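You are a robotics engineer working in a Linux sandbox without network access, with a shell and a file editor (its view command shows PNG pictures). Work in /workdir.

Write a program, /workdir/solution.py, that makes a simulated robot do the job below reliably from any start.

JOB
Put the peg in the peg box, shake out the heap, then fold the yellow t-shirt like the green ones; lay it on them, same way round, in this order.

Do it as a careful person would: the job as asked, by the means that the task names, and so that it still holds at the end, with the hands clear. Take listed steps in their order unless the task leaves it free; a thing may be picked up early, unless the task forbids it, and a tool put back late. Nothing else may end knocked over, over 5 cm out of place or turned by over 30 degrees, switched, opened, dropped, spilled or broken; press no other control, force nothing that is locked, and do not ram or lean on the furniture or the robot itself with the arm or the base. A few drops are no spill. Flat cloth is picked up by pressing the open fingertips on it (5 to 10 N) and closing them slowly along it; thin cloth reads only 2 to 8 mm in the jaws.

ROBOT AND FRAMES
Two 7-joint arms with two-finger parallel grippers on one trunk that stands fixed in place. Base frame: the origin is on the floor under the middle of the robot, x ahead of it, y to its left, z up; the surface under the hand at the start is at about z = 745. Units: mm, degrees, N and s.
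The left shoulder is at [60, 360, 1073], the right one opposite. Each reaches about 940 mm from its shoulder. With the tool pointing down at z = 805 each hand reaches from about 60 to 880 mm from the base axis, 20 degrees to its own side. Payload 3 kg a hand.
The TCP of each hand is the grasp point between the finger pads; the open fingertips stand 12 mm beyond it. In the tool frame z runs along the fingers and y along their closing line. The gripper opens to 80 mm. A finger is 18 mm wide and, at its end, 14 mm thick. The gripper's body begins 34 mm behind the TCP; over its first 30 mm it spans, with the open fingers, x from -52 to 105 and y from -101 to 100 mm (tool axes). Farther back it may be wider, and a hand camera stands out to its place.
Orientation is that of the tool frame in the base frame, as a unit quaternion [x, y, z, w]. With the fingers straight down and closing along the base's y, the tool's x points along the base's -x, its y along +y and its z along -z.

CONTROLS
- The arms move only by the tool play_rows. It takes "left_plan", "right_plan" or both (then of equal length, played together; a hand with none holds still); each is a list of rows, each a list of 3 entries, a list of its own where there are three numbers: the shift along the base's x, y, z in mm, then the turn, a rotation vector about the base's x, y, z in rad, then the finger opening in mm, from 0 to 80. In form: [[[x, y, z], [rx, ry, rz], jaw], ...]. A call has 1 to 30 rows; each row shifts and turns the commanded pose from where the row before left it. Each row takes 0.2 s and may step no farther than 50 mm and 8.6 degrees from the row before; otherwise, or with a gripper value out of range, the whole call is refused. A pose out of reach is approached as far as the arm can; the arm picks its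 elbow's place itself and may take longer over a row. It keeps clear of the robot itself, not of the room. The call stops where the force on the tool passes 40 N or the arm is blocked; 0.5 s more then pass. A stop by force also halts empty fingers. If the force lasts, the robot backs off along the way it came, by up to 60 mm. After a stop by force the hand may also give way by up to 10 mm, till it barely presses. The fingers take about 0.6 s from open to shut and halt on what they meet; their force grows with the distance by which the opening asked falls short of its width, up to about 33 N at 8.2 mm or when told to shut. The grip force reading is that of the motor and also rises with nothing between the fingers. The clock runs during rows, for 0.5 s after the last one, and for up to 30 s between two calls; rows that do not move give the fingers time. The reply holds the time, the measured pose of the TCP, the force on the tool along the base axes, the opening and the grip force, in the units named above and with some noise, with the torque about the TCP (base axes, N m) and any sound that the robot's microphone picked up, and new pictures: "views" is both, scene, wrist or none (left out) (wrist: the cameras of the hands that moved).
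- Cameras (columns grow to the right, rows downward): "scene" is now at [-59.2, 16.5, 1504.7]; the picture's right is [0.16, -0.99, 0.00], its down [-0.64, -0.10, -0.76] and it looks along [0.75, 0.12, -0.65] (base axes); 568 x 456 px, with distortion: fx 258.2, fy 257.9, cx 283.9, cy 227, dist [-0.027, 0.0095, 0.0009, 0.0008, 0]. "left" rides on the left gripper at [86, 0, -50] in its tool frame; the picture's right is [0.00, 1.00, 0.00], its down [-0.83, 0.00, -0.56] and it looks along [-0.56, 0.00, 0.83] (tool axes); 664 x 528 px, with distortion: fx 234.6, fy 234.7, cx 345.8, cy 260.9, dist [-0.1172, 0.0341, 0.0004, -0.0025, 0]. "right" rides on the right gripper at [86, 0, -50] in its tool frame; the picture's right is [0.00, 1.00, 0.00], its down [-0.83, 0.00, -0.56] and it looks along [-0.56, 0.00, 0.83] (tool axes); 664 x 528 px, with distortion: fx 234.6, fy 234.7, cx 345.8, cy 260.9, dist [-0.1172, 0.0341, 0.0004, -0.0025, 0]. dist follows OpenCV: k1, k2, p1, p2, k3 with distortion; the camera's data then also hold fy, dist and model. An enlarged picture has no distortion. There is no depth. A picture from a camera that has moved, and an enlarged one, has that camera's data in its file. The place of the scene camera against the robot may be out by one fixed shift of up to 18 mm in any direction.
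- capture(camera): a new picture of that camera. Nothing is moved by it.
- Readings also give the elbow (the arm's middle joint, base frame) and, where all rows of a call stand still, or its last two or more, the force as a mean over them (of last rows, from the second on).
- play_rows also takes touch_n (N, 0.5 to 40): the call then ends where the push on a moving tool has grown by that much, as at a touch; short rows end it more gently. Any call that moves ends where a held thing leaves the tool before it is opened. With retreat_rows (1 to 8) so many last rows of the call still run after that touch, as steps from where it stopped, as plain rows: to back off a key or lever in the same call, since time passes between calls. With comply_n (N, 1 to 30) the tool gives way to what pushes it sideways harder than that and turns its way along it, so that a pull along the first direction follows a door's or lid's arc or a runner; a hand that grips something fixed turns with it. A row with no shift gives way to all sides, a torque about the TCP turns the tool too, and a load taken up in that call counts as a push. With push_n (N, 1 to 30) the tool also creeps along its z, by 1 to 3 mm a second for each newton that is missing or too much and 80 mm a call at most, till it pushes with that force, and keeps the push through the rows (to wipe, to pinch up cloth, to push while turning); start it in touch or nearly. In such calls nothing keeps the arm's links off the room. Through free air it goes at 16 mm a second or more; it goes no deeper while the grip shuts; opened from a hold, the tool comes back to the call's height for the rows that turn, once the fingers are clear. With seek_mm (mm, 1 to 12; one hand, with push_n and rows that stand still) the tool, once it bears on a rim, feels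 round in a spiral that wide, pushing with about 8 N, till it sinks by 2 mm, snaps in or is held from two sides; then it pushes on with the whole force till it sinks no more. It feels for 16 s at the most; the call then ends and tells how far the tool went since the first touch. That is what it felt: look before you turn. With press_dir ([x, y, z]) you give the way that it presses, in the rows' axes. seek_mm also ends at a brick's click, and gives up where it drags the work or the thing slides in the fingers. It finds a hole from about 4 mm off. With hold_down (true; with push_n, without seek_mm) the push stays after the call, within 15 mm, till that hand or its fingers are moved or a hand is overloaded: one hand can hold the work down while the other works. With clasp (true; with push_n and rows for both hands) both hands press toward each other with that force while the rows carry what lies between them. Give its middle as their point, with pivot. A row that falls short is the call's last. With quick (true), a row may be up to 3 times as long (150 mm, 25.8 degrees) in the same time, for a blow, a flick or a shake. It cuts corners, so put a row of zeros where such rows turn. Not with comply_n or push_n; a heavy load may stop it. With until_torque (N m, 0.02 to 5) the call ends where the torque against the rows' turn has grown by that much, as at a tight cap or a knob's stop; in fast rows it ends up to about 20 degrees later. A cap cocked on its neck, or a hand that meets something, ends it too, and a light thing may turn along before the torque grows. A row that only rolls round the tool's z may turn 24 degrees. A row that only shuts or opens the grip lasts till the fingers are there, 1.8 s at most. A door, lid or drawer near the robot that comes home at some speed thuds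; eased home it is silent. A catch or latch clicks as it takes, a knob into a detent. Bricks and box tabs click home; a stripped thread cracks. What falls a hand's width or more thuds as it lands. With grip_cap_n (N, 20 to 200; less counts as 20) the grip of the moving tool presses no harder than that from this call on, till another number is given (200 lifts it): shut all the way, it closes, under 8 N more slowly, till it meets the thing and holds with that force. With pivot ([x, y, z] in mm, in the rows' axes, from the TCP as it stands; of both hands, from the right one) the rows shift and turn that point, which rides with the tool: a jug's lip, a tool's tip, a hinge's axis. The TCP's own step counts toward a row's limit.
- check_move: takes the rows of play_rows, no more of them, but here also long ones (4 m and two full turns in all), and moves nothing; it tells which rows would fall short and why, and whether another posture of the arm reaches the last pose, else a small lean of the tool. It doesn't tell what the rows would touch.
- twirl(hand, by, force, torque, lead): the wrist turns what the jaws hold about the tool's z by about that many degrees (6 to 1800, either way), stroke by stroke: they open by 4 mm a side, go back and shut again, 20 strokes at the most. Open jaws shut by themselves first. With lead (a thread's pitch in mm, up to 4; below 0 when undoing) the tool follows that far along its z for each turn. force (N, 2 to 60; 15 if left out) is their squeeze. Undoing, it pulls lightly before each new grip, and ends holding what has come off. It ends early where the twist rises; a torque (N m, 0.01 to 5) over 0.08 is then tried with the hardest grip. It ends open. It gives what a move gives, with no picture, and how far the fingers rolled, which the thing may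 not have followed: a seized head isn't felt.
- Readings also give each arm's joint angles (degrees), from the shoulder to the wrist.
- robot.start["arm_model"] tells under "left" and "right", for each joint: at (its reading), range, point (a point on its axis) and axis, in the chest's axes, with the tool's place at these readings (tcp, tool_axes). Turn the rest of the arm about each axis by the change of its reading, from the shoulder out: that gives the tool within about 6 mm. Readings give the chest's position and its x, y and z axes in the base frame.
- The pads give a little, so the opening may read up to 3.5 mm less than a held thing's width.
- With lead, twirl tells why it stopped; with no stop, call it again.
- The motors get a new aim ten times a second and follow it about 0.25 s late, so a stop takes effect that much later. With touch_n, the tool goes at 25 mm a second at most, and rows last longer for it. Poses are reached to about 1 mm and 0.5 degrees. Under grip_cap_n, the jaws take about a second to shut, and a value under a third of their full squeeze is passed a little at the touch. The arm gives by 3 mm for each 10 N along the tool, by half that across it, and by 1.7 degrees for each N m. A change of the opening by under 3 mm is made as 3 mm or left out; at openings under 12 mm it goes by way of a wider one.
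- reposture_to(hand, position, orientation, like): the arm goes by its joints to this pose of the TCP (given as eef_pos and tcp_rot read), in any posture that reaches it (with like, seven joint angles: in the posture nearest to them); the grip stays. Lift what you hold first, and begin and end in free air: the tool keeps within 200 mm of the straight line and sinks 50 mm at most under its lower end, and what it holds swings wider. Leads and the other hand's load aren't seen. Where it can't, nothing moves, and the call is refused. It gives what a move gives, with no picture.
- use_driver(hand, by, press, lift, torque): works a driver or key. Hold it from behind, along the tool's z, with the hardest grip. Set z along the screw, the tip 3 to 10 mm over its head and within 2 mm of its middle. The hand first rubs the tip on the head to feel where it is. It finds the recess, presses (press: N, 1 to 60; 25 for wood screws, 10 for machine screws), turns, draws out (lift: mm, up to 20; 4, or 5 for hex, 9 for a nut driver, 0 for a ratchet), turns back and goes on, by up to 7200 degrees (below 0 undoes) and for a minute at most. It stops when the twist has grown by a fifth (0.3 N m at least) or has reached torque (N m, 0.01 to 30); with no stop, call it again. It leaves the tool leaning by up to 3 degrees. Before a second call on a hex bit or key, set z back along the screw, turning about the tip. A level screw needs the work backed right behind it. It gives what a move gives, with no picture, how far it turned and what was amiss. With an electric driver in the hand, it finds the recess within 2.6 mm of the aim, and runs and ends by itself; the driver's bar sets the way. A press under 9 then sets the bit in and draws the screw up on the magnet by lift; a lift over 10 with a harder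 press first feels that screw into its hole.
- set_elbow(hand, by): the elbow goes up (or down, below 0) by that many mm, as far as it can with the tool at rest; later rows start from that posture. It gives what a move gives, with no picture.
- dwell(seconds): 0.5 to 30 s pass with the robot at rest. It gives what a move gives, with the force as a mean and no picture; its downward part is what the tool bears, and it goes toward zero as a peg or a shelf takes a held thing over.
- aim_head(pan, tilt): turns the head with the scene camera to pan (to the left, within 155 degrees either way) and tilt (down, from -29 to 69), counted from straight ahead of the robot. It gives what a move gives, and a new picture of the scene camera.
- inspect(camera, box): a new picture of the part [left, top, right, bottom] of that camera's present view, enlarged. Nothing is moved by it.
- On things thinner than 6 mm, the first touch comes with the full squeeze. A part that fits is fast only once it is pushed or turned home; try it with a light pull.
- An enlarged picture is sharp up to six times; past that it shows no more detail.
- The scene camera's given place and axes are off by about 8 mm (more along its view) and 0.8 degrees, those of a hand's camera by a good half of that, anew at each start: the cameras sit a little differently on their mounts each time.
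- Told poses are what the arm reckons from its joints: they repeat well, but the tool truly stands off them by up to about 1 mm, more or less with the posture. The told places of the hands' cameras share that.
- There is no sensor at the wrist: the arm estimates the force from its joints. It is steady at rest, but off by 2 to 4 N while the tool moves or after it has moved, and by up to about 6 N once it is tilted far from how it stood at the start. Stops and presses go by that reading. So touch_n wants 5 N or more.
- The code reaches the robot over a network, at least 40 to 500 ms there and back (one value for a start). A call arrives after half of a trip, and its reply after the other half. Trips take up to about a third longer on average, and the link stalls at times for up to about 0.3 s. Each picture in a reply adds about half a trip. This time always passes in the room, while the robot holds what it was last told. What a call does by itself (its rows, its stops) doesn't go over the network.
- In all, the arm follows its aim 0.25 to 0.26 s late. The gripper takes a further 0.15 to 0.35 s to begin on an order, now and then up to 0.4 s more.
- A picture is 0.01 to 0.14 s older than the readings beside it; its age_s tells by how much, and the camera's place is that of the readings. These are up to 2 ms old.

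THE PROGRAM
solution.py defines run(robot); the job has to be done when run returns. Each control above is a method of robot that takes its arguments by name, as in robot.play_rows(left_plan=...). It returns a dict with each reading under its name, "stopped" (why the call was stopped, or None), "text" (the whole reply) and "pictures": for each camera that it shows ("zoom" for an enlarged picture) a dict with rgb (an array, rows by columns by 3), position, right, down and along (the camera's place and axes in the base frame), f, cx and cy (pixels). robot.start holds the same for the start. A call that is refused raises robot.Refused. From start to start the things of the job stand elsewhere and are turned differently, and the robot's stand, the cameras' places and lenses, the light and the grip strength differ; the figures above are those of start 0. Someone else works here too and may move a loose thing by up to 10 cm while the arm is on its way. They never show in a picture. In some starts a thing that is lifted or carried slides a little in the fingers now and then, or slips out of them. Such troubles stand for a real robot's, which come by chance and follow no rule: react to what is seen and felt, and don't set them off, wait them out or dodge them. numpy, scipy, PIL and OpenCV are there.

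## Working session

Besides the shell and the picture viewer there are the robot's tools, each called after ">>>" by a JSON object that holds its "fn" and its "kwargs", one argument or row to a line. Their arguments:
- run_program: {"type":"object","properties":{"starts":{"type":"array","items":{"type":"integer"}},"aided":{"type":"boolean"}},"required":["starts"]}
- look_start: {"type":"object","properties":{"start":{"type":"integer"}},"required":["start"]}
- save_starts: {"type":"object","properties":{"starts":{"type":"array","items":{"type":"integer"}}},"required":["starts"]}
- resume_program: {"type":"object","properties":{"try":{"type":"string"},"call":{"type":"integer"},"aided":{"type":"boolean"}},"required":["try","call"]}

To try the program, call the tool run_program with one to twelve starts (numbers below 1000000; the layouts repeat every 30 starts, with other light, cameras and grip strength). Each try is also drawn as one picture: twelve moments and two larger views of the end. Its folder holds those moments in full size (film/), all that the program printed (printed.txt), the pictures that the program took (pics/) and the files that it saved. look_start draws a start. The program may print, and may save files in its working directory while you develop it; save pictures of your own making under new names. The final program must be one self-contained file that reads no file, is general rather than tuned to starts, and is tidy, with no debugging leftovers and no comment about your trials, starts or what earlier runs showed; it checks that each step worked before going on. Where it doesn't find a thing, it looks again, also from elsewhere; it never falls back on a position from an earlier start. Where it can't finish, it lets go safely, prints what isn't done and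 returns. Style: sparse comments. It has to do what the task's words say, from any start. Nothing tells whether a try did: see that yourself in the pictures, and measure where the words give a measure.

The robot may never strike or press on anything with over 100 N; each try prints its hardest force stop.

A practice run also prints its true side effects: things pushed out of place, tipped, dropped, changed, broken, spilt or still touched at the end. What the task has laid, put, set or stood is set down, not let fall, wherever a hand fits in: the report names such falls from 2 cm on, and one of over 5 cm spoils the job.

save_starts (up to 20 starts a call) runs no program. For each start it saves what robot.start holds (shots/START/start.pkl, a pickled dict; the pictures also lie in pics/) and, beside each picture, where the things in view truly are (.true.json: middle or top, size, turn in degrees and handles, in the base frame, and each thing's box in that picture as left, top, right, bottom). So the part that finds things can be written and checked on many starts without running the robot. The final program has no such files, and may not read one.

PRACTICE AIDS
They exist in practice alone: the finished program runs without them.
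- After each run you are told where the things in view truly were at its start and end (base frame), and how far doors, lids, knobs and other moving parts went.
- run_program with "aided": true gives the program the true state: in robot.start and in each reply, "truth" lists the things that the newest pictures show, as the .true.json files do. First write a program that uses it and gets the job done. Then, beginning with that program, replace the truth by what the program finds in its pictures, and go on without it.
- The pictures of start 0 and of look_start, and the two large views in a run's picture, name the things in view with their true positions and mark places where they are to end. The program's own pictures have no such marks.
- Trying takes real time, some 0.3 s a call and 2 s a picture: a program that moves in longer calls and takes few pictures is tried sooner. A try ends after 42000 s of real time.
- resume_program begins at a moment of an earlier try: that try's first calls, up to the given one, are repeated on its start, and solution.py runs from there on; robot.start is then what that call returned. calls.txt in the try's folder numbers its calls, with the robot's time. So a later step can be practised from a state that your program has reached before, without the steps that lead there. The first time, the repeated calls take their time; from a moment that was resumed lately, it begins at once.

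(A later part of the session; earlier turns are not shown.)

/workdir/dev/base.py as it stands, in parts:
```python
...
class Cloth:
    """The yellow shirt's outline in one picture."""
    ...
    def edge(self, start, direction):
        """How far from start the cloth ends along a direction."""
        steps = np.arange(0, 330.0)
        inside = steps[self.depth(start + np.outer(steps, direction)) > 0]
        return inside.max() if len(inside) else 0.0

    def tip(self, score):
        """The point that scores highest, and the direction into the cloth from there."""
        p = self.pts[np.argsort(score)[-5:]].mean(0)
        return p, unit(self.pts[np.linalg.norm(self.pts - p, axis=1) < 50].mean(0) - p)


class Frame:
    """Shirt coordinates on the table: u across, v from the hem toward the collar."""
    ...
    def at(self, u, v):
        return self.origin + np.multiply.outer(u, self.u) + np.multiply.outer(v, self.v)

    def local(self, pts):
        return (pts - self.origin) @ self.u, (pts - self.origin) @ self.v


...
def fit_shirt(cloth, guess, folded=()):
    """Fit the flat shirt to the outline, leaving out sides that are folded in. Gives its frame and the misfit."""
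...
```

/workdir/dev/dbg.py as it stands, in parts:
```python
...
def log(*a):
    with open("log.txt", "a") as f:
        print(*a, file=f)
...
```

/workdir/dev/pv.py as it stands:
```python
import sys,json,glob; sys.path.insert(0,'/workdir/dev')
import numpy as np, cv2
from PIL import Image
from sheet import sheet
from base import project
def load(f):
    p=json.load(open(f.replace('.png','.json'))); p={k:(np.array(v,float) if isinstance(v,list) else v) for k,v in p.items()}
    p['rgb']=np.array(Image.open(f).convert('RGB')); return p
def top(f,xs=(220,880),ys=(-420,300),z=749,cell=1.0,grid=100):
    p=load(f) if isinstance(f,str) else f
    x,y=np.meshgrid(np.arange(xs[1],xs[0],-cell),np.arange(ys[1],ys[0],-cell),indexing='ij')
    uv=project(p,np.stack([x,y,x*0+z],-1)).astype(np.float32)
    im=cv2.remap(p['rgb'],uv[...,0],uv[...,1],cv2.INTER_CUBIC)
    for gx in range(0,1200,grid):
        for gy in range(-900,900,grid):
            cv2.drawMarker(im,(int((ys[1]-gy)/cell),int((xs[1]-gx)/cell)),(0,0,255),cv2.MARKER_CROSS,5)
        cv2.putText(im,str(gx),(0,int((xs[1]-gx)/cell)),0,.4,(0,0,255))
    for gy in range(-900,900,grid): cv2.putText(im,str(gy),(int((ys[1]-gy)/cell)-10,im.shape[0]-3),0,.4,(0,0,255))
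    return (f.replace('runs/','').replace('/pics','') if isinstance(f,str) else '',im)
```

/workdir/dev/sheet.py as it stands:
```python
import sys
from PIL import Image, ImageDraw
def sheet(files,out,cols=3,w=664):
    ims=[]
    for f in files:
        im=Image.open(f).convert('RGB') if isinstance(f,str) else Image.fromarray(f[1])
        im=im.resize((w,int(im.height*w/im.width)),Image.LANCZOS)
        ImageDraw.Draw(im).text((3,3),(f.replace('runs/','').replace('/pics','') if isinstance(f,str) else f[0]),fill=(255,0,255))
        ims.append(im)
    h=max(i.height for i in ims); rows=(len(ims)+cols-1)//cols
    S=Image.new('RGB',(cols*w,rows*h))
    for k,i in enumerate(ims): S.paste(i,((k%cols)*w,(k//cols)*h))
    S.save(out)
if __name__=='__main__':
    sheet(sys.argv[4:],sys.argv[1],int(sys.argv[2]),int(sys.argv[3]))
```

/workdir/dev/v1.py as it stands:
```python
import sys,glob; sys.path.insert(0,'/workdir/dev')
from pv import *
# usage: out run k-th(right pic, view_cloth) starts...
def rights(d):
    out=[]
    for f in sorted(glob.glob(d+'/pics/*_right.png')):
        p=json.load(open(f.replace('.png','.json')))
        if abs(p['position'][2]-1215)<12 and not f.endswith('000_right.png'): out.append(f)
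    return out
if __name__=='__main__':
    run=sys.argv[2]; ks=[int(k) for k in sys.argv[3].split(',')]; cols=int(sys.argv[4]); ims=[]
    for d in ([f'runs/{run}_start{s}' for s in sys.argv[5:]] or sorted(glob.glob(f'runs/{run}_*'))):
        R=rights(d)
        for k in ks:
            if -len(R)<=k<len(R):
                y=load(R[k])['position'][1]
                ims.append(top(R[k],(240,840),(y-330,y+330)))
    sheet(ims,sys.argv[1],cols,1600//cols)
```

View /workdir/out/a.png

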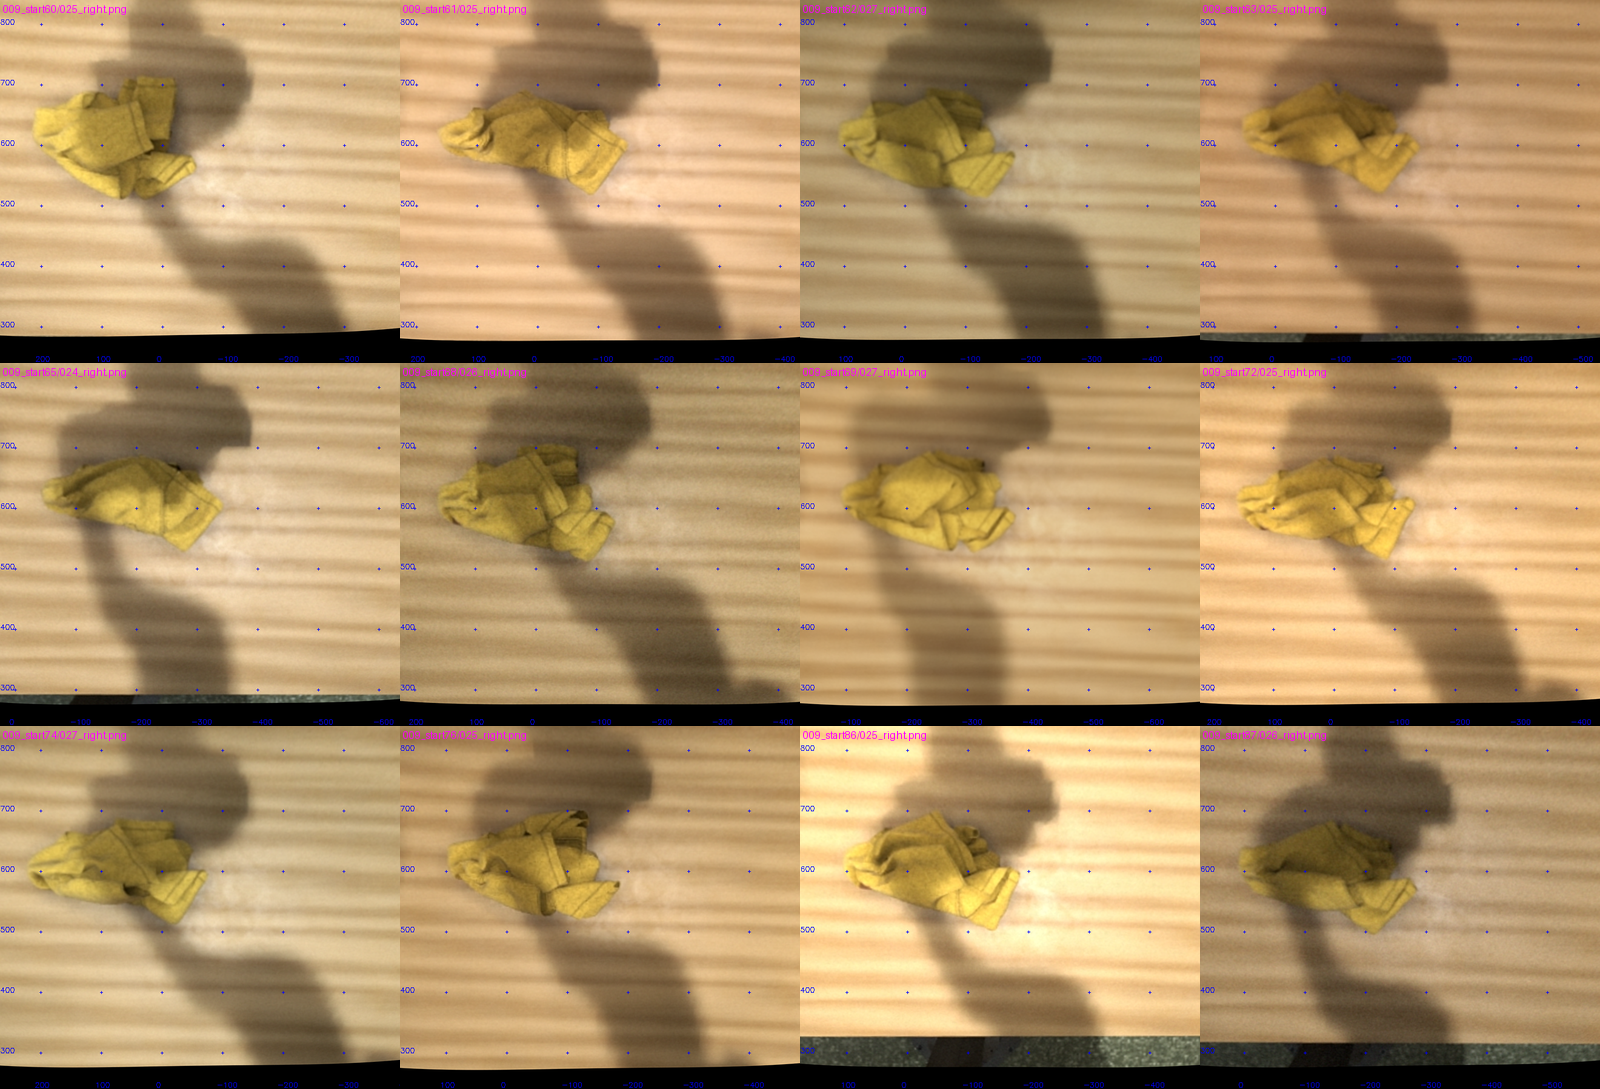

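View /workdir/out/b.png

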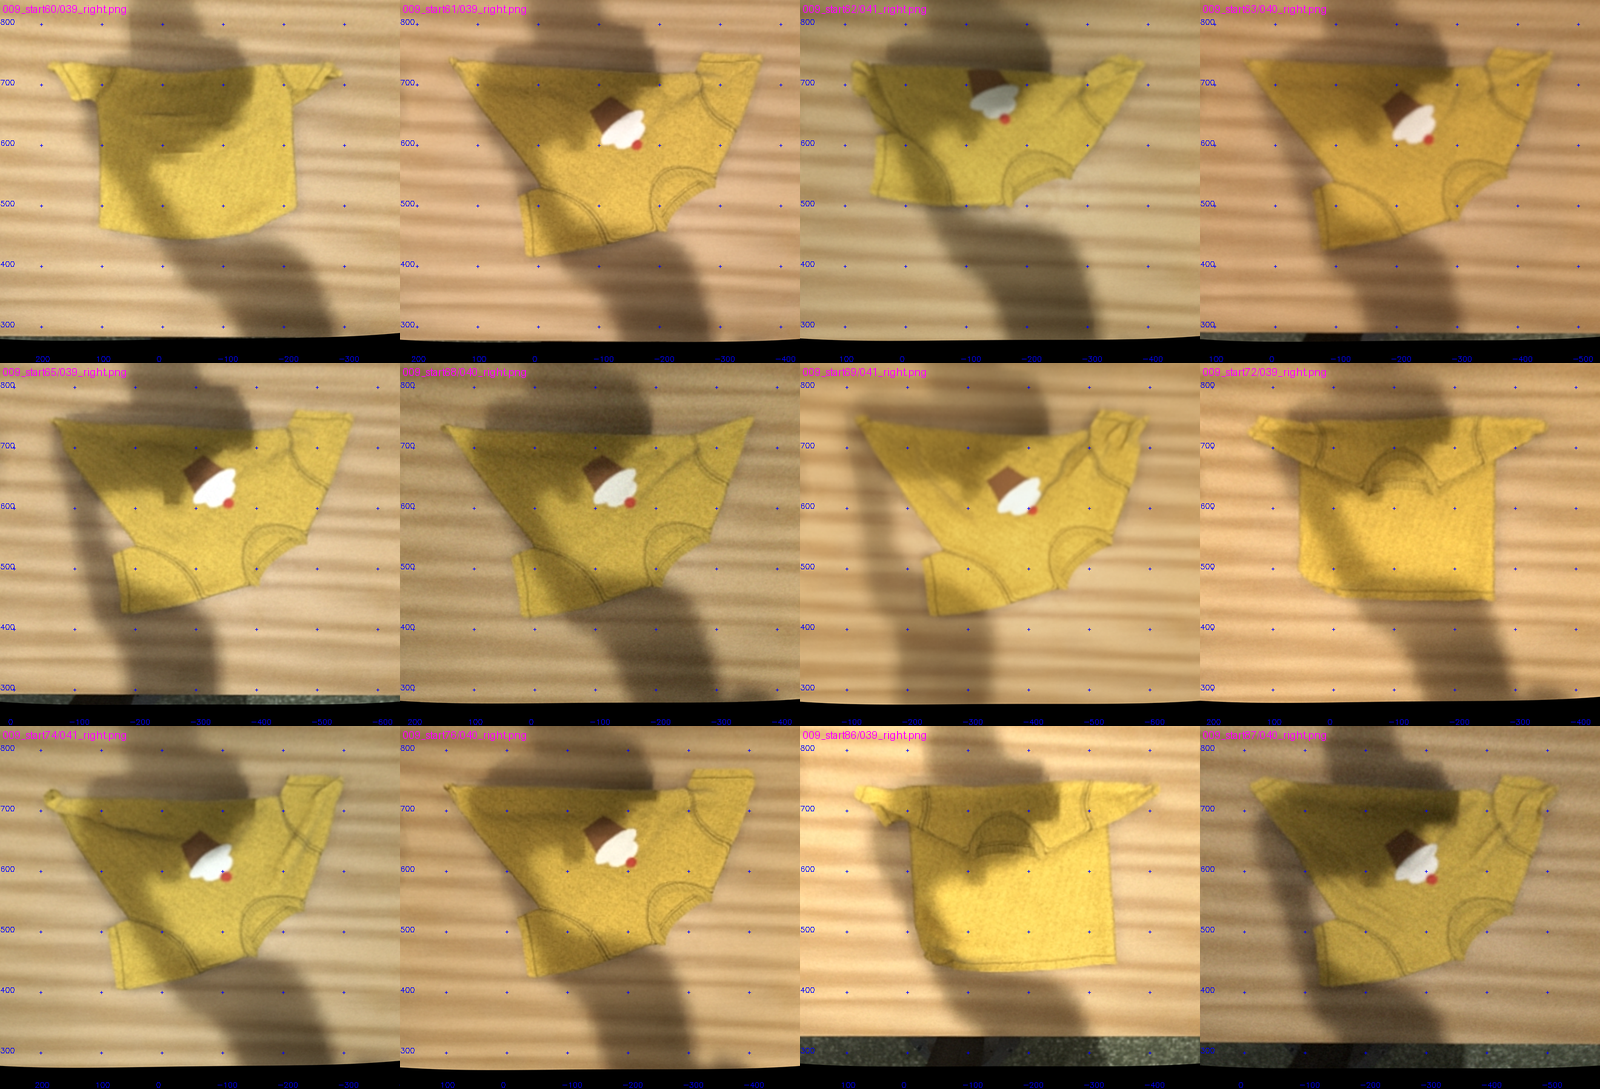

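View /workdir/out/c.png

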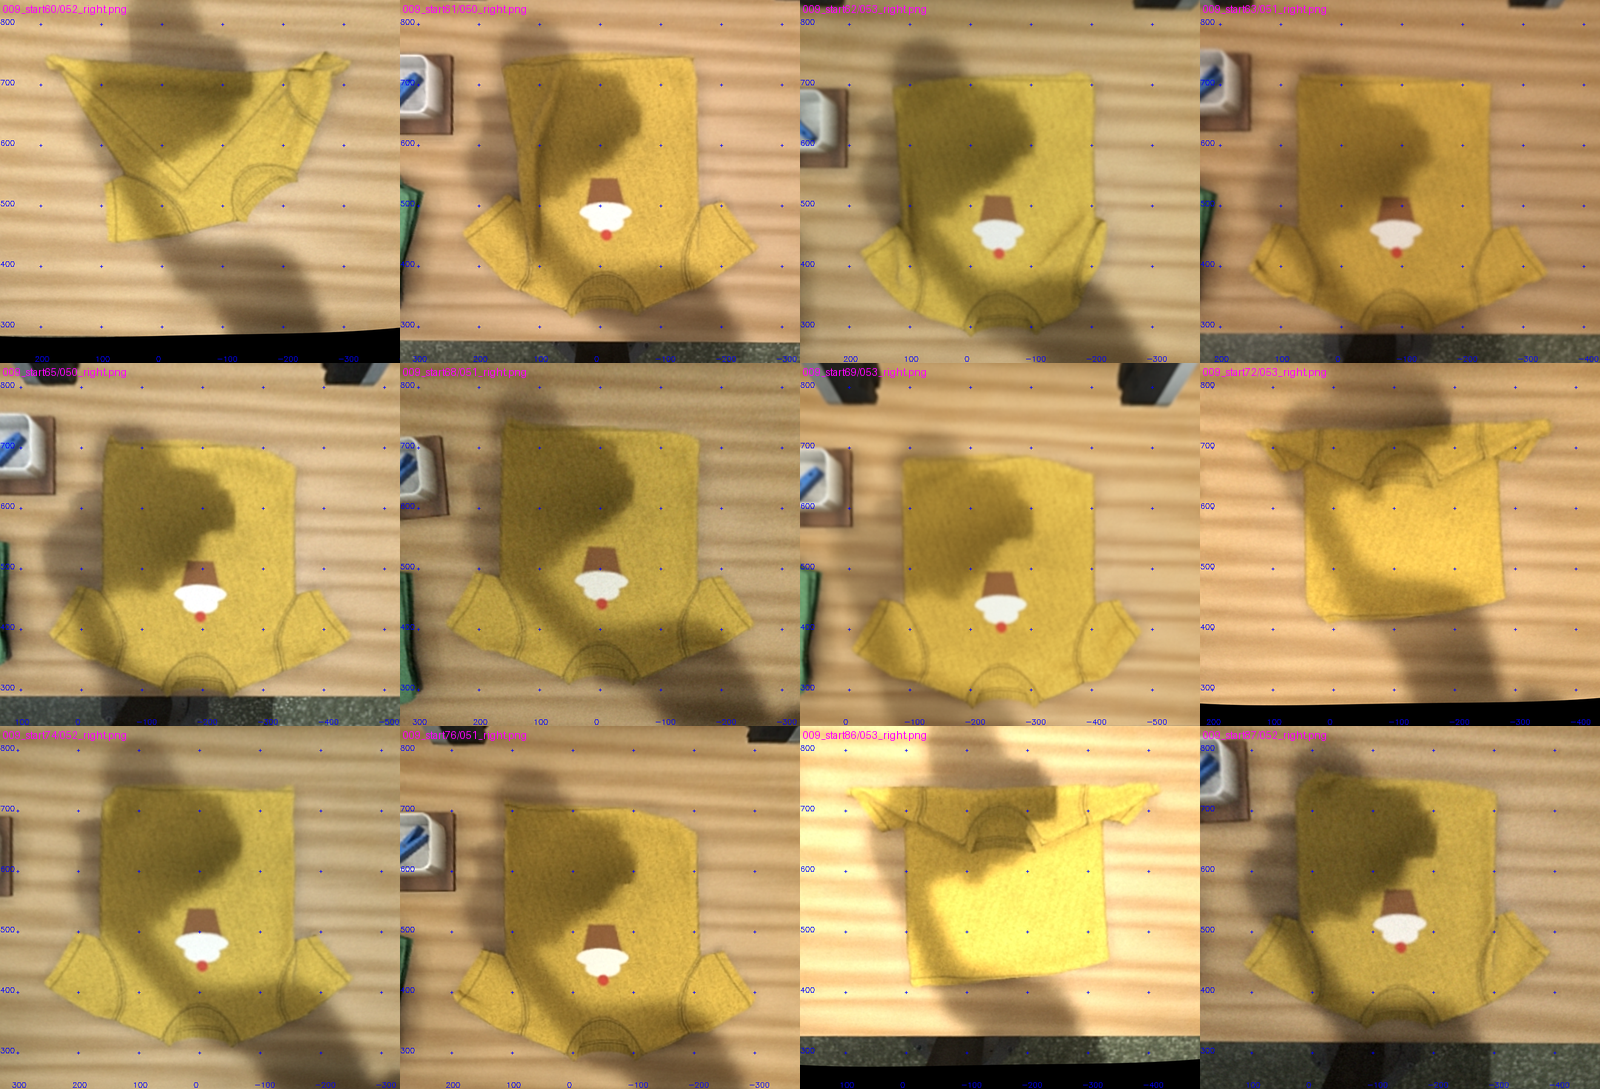

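```bash
cd /workdir; cat > dev/v2.py <<'E'
import sys,glob,re; sys.path.insert(0,'/workdir/dev')
from pv import *
ims=[]
for d in sorted(glob.glob('runs/009_*')):
    L=open(d+'/log.txt').read().split('\n'); i=[k for k,l in enumerate(L) if 'spread/look' in l][0]
    T=eval(re.search(r'\[\[.*\]\]',L[i+1]).group(0))
    f=[f for f in sorted(glob.glob(d+'/pics/*_left.png')) if abs(json.load(open(f.replace('.png','.json')))['position'][2]-1125)<5 and int(f[-12:-9])>26][0]
    y=int(T[3][1]); xs=(400,780); ys=(y-20,y+580)
    n,im=top(f,xs,ys)
    for k,p in zip(['H0','H1','S2','S3','N'],T): cv2.putText(im,k,(int(ys[1]-p[1]),int(xs[1]-p[0])),0,.5,(255,0,0)); cv2.circle(im,(int(ys[1]-p[1]),int(xs[1]-p[0])),3,(255,0,0),-1)
    ims.append((n,im))
sheet(ims,'out/a.png',3,530)
E
python3 dev/v2.py
```

```text
Traceback (most recent call last):
  File "/workdir/dev/v2.py", line 7, in <module>
    f=[f for f in sorted(glob.glob(d+'/pics/*_left.png')) if abs(json.load(open(f.replace('.png','.json')))['position'][2]-1125)<5 and int(f[-12:-9])>26][0]
      ~~~~~~~~~~~~~~~~~~~~~~~~~~~~~~~~~~~~~~~~~~~~~~~~~~~~~~~~~~~~~~~~~~~~~~~~~~~~~~~~~~~~~~~~~~~~~~~~~~~~~~~~~~~~~~~~~~~~~~~~~~~~~~~~~~~~~~~~~~~~~~~~~~~^^^
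IndexError: list index out of range
```

View /workdir/out/a.png

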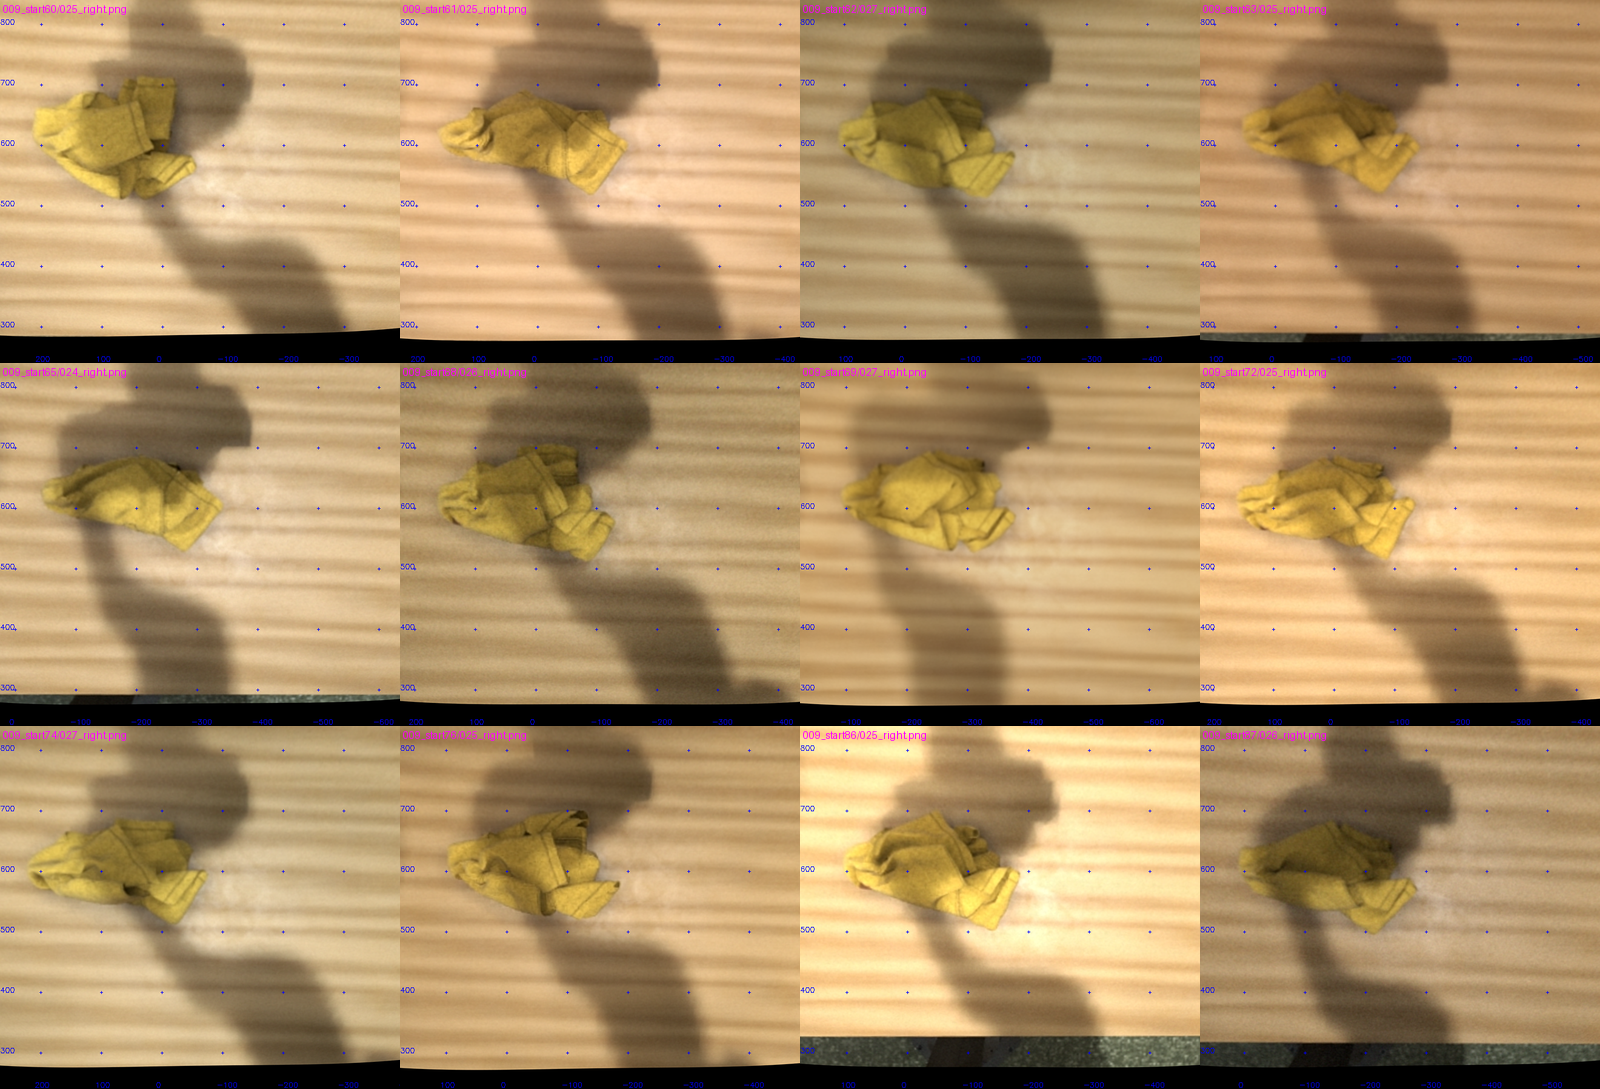

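```bash
cd /workdir; sed -i "s/-1125)<5 and int(f\[-12:-9\])>26/-1125)<40 and int(f[-12:-9])>29/" dev/v2.py; python3 dev/v2.py && echo ok; for d in runs/009_*; do grep -A1 -m1 "spread/look" $d/log.txt | tail -1 | cut -c7-110; done
```

```text
ok
T [[633, -83, 747], [546, 129, 747], [647, 92, 746], [465, -326, 782], [537, -133, 747]] {'top_z': 792.0
T [[574, -155, 746], [653, 105, 748], [639, 48, 746], [466, -379, 778], [560, -154, 747]] {'top_z': 789.
T [[537, -198, 746], [672, -22, 746], [597, 9, 756], [468, -421, 781], [523, -203, 748]] {'top_z': 800.0
T [[566, -153, 752], [673, 5, 749], [622, -56, 746], [466, -476, 781], [564, -293, 747]] {'top_z': 788.0
T [[546, -342, 746], [695, -127, 747], [637, -153, 746], [466, -576, 773], [551, -346, 747]] {'top_z': 7
T [[532, -73, 750], [694, 86, 748], [549, 39, 746], [470, -373, 787], [547, -181, 747]] {'top_z': 793.0,
T [[629, -402, 746], [525, -163, 752], [642, -227, 746], [467, -626, 782], [538, -414, 750]] {'top_z': 7
T [[579, -120, 751], [595, -21, 747], [608, 75, 749], [467, -373, 782], [568, -170, 760]] {'top_z': 799.
T [[643, -65, 747], [574, 137, 747], [676, 61, 747], [465, -333, 780], [534, -103, 747]] {'top_z': 801.0
T [[568, -121, 751], [651, 66, 747], [618, -13, 755], [468, -421, 798], [582, -255, 751]] {'top_z': 811.
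T [[548, -123, 754], [603, -49, 747], [589, 22, 746], [469, -414, 785], [496, -203, 747]] {'top_z': 795.
T [[604, -299, 747], [582, -61, 747], [636, -115, 746], [466, -524, 779], [541, -340, 747]] {'top_z': 80
```

View /workdir/out/a.png

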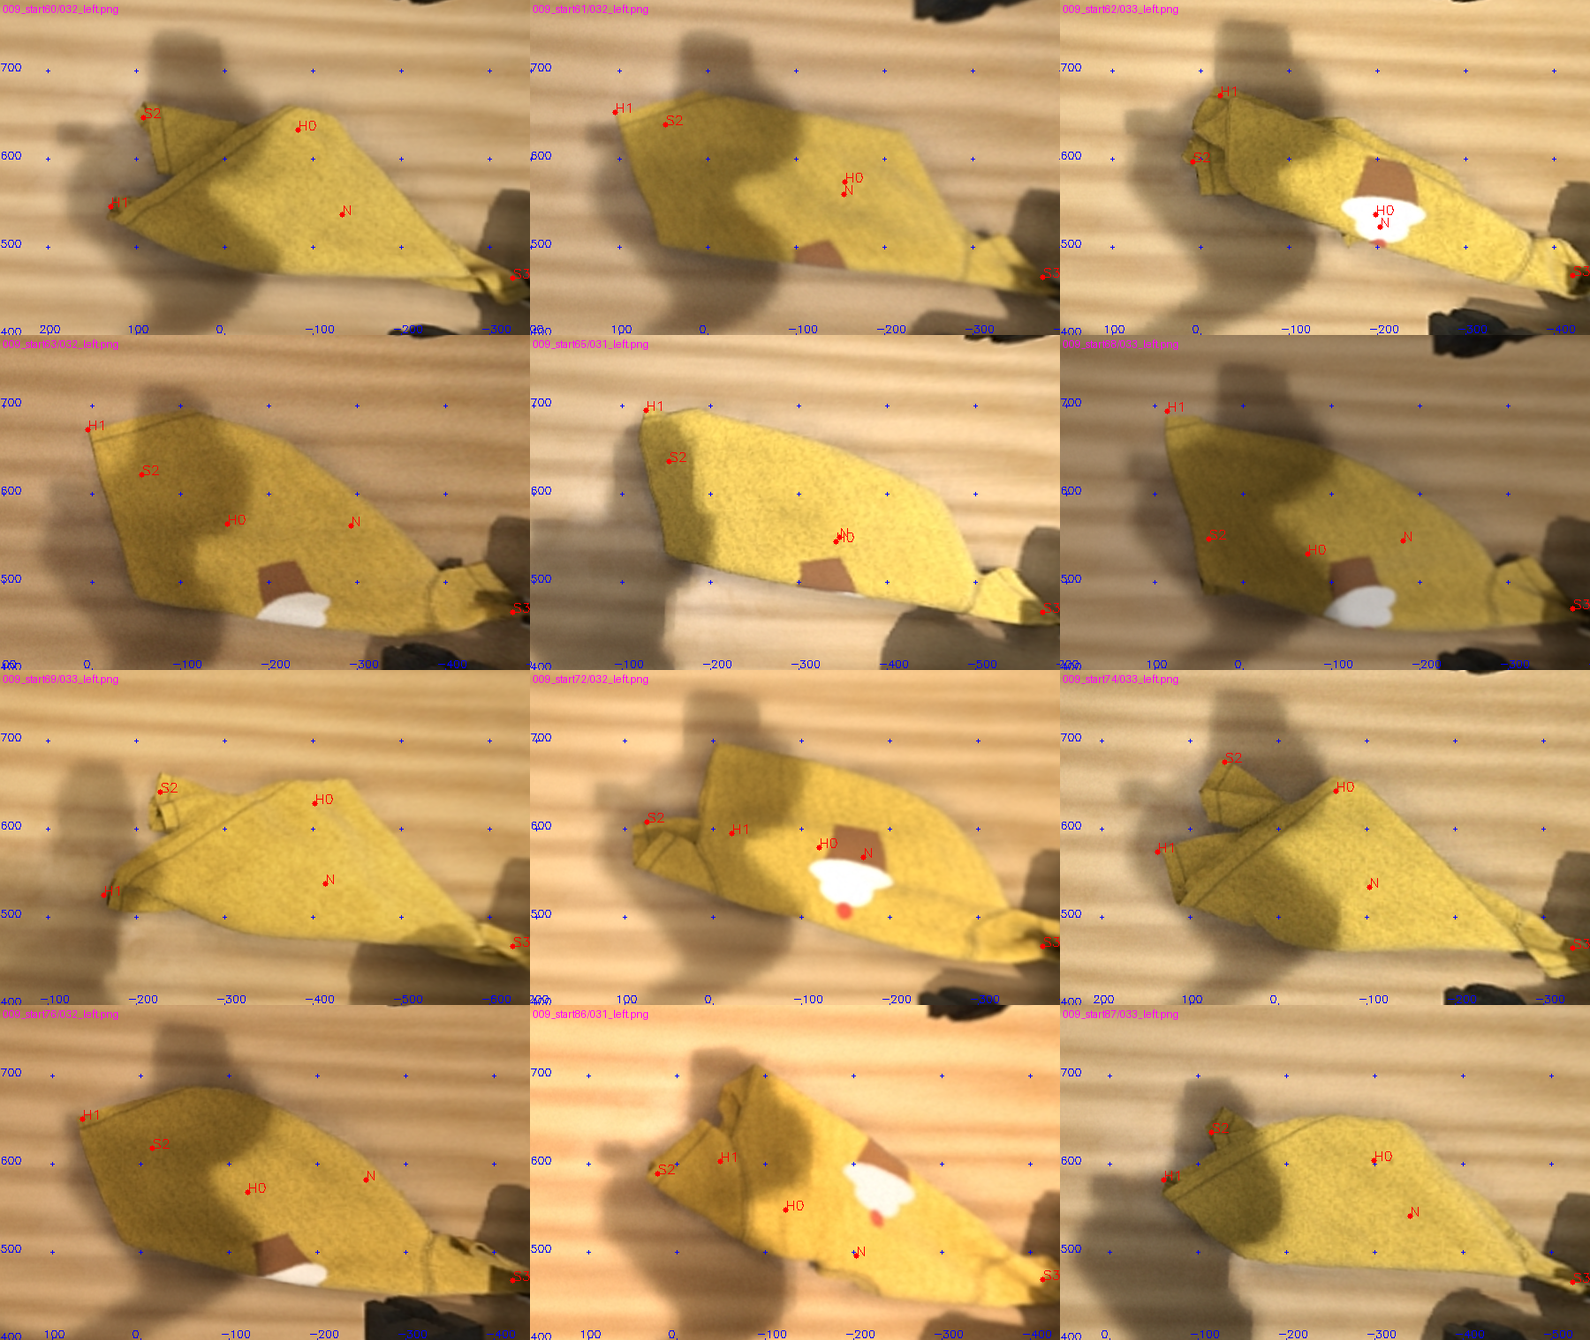

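```bash
cd /workdir; cat > solution.py <<'E'
import time
def run(robot):
    a = time.time(); robot.dwell(seconds=4); print("T", round(a % 10000), round(time.time() % 10000))
E
```

```text
(no output)
```

>>> {"fn": "resume_program", "kwargs": {
  "try": "009_start61",
  "call": 2,
  "aided": true
}}

```text
start 61: the program ran to its end; ended at 9 s after 1 calls; force stops 0; side effects: none; picture: runs/010_start61/film.png
truly, at the start (base frame, mm): peg middle [644.0, 435.0, 763.0], turned 93.0 degrees; peg pot top [685.0, 317.0, 759.0], turned -90.0 degrees; yellow t-shirt middle [773.0, -251.0, 777.0], its own corners (two of the hem, then the upper outer ends) [[698.0, -276.0, 746.0], [766.0, -249.0, 746.0], [847.0, -333.0, 746.0], [700.0, -191.0, 746.0]], the middle of its top edge [860.0, -250.0, 750.0], 20% lying open; peg box middle [685.0, 317.0, 777.0], turned -90.0 degrees; folded green t-shirt middle [448.0, 397.0, 776.0], turned -97.0 degrees; small board middle [685.0, 365.0, 750.0], turned -90.0 degrees; folded green t-shirt middle [458.0, 394.0, 755.0], turned -100.0 degrees
truly, at the end (base frame, mm): peg middle [644.0, 435.0, 763.0], turned 93.0 degrees; peg pot top [685.0, 317.0, 759.0], turned -90.0 degrees; yellow t-shirt middle [773.0, -251.0, 777.0], its own corners (two of the hem, then the upper outer ends) [[698.0, -276.0, 746.0], [766.0, -249.0, 746.0], [847.0, -333.0, 746.0], [700.0, -191.0, 746.0]], the middle of its top edge [860.0, -250.0, 750.0], 20% lying open; small board middle [685.0, 365.0, 750.0], turned -90.0 degrees; peg box middle [685.0, 317.0, 777.0], turned -90.0 degrees; folded green t-shirt middle [448.0, 397.0, 776.0], turned -97.0 degrees; folded green t-shirt middle [458.0, 394.0, 755.0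], turned -100.0 degrees; red-checked towel middle [820.0, 586.0, 771.0], its own corners [[805.0, 566.0, 746.0], [922.0, 549.0, 752.0], [796.0, 543.0, 794.0], [688.0, 554.0, 754.0]], 16% lying open
T 5244 5257
```

>>> {"fn": "resume_program", "kwargs": {
  "try": "009_start62",
  "call": 2,
  "aided": true
}}

```text
start 62: the program ran to its end; ended at 11 s after 1 calls; force stops 0; side effects: none; picture: runs/011_start62/film.png
truly, at the start (base frame, mm): peg middle [652.0, 407.0, 763.0], turned 66.0 degrees; peg pot top [635.0, 267.0, 759.0], turned -90.0 degrees; yellow t-shirt middle [779.0, -361.0, 777.0], its own corners (two of the hem, then the upper outer ends) [[701.0, -372.0, 746.0], [772.0, -358.0, 746.0], [837.0, -456.0, 746.0], [718.0, -289.0, 746.0]], the middle of its top edge [865.0, -377.0, 750.0], 21% lying open; peg box middle [635.0, 267.0, 777.0], turned -90.0 degrees; small board middle [635.0, 315.0, 750.0], turned -90.0 degrees; folded green t-shirt middle [370.0, 368.0, 776.0], turned -87.0 degrees; folded green t-shirt middle [381.0, 374.0, 755.0], turned -90.0 degrees
truly, at the end (base frame, mm): peg middle [652.0, 407.0, 763.0], turned 66.0 degrees; peg pot top [635.0, 267.0, 759.0], turned -90.0 degrees; yellow t-shirt middle [779.0, -361.0, 777.0], its own corners (two of the hem, then the upper outer ends) [[701.0, -372.0, 746.0], [772.0, -358.0, 746.0], [837.0, -456.0, 746.0], [718.0, -289.0, 746.0]], the middle of its top edge [865.0, -377.0, 750.0], 21% lying open; small board middle [635.0, 315.0, 750.0], turned -90.0 degrees; peg box middle [635.0, 267.0, 777.0], turned -90.0 degrees; red-checked towel middle [770.0, 536.0, 771.0], its own corners [[755.0, 516.0, 746.0], [873.0, 499.0, 752.0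], [746.0, 493.0, 794.0], [638.0, 504.0, 754.0]], 16% lying open; folded green t-shirt middle [370.0, 368.0, 776.0], turned -87.0 degrees; folded green t-shirt middle [381.0, 374.0, 755.0], turned -90.0 degrees
T 5328 5337
```

```bash
cd /workdir; cat > dev/t13.py <<'E'
import sys,glob,re; sys.path.insert(0,'/workdir/dev')
from pv import *; from base import *; from v1 import rights
np.set_printoptions(precision=0, suppress=True, linewidth=200)
for s,k in ((63,2),(68,2),(74,2),(76,2),(65,2),(65,4),(87,2),(60,3)):
    p=load(rights(f'runs/009_start{s}')[k]); y=p['position'][1]
    c=Cloth(p,(520,y)); f,m=fit_shirt(c,Frame((c.pts[:,0].min(),y),180))
    tp=np.array([np.mean([c.edge(f.at(s*u,-110),f.v)-110 for s in(1,-1)]) for u in (0,25,45,56,70,100,140,180,210,230)])
    W=np.array([c.edge(f.at(0,v),f.u)+c.edge(f.at(0,v),-f.u) for v in(-200,-280,-360)])
    L=np.array([c.edge(f.at(u,-200),-f.v)+200 for u in(-120,-60,0,60,120)])
    u,v=f.local(c.pts); t=[np.array(f.local(c.tip(s*u+.3*v)[0])) for s in(1,-1)]
    print(s,round(m,1),tp,W,L,*t)
E
python3 dev/t13.py; python3 dev/v1.py out/a.png 009 3,4 2 65; python3 dev/sheet.py out/b.png 3 520 $(ls runs/009_start{65,74,76}/pics/04[0-9]_zoom.png); python3 dev/sheet.py out/c.png 1 1200 out/a.png out/b.png
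```

```text
63 2.9 [-15. -10.  -4.  -6. -12. -26. -42. -58. -76. -86.] [317. 315. 317.] [417. 419. 422. 422. 423.] [ 235. -100.] [-252. -100.]
68 3.5 [-14. -10.  -5.  -7. -10. -23. -41. -54. -67. -80.] [324. 323. 325.] [417. 419. 423. 422. 426.] [245. -92.] [-258. -105.]
74 2.9 [-12.  -8.  -2.  -3.  -8. -19. -36. -50. -70. -86.] [317. 319. 315.] [421. 422. 425. 426. 423.] [247. -96.] [-254. -112.]
76 7.1 [-18. -14.  -8. -10. -14. -26. -44. -56. -74. -88.] [319. 318. 317.] [401. 415. 420. 422. 424.] [ 240. -105.] [-253. -104.]
65 5.9 [-15. -12.  -5.  -6. -16. -28. -46. -61. -75. -86.] [315. 317. 315.] [403. 415. 422. 423. 418.] [ 240. -100.] [-251. -103.]
65 4.9 [-15. -12.  -7. -10. -18. -30. -48. -64. -78. -90.] [313. 314. 316.] [409. 418. 417. 420. 423.] [237. -95.] [-251. -113.]
87 6.8 [ -20.  -18.  -14.  -16.  -16.  -28.  -44.  -64.  -84. -100.] [357. 325. 331.] [411. 418. 418. 417. 425.] [ 243. -102.] [-255. -141.]
60 1.7 [ -11.  -10.   -3.   -3.  -11.  -25.  -46.  -56.  -78. -100.] [316. 317. 317.] [420. 420. 422. 422. 424.] [ 244. -102.] [-222. -114.]
```

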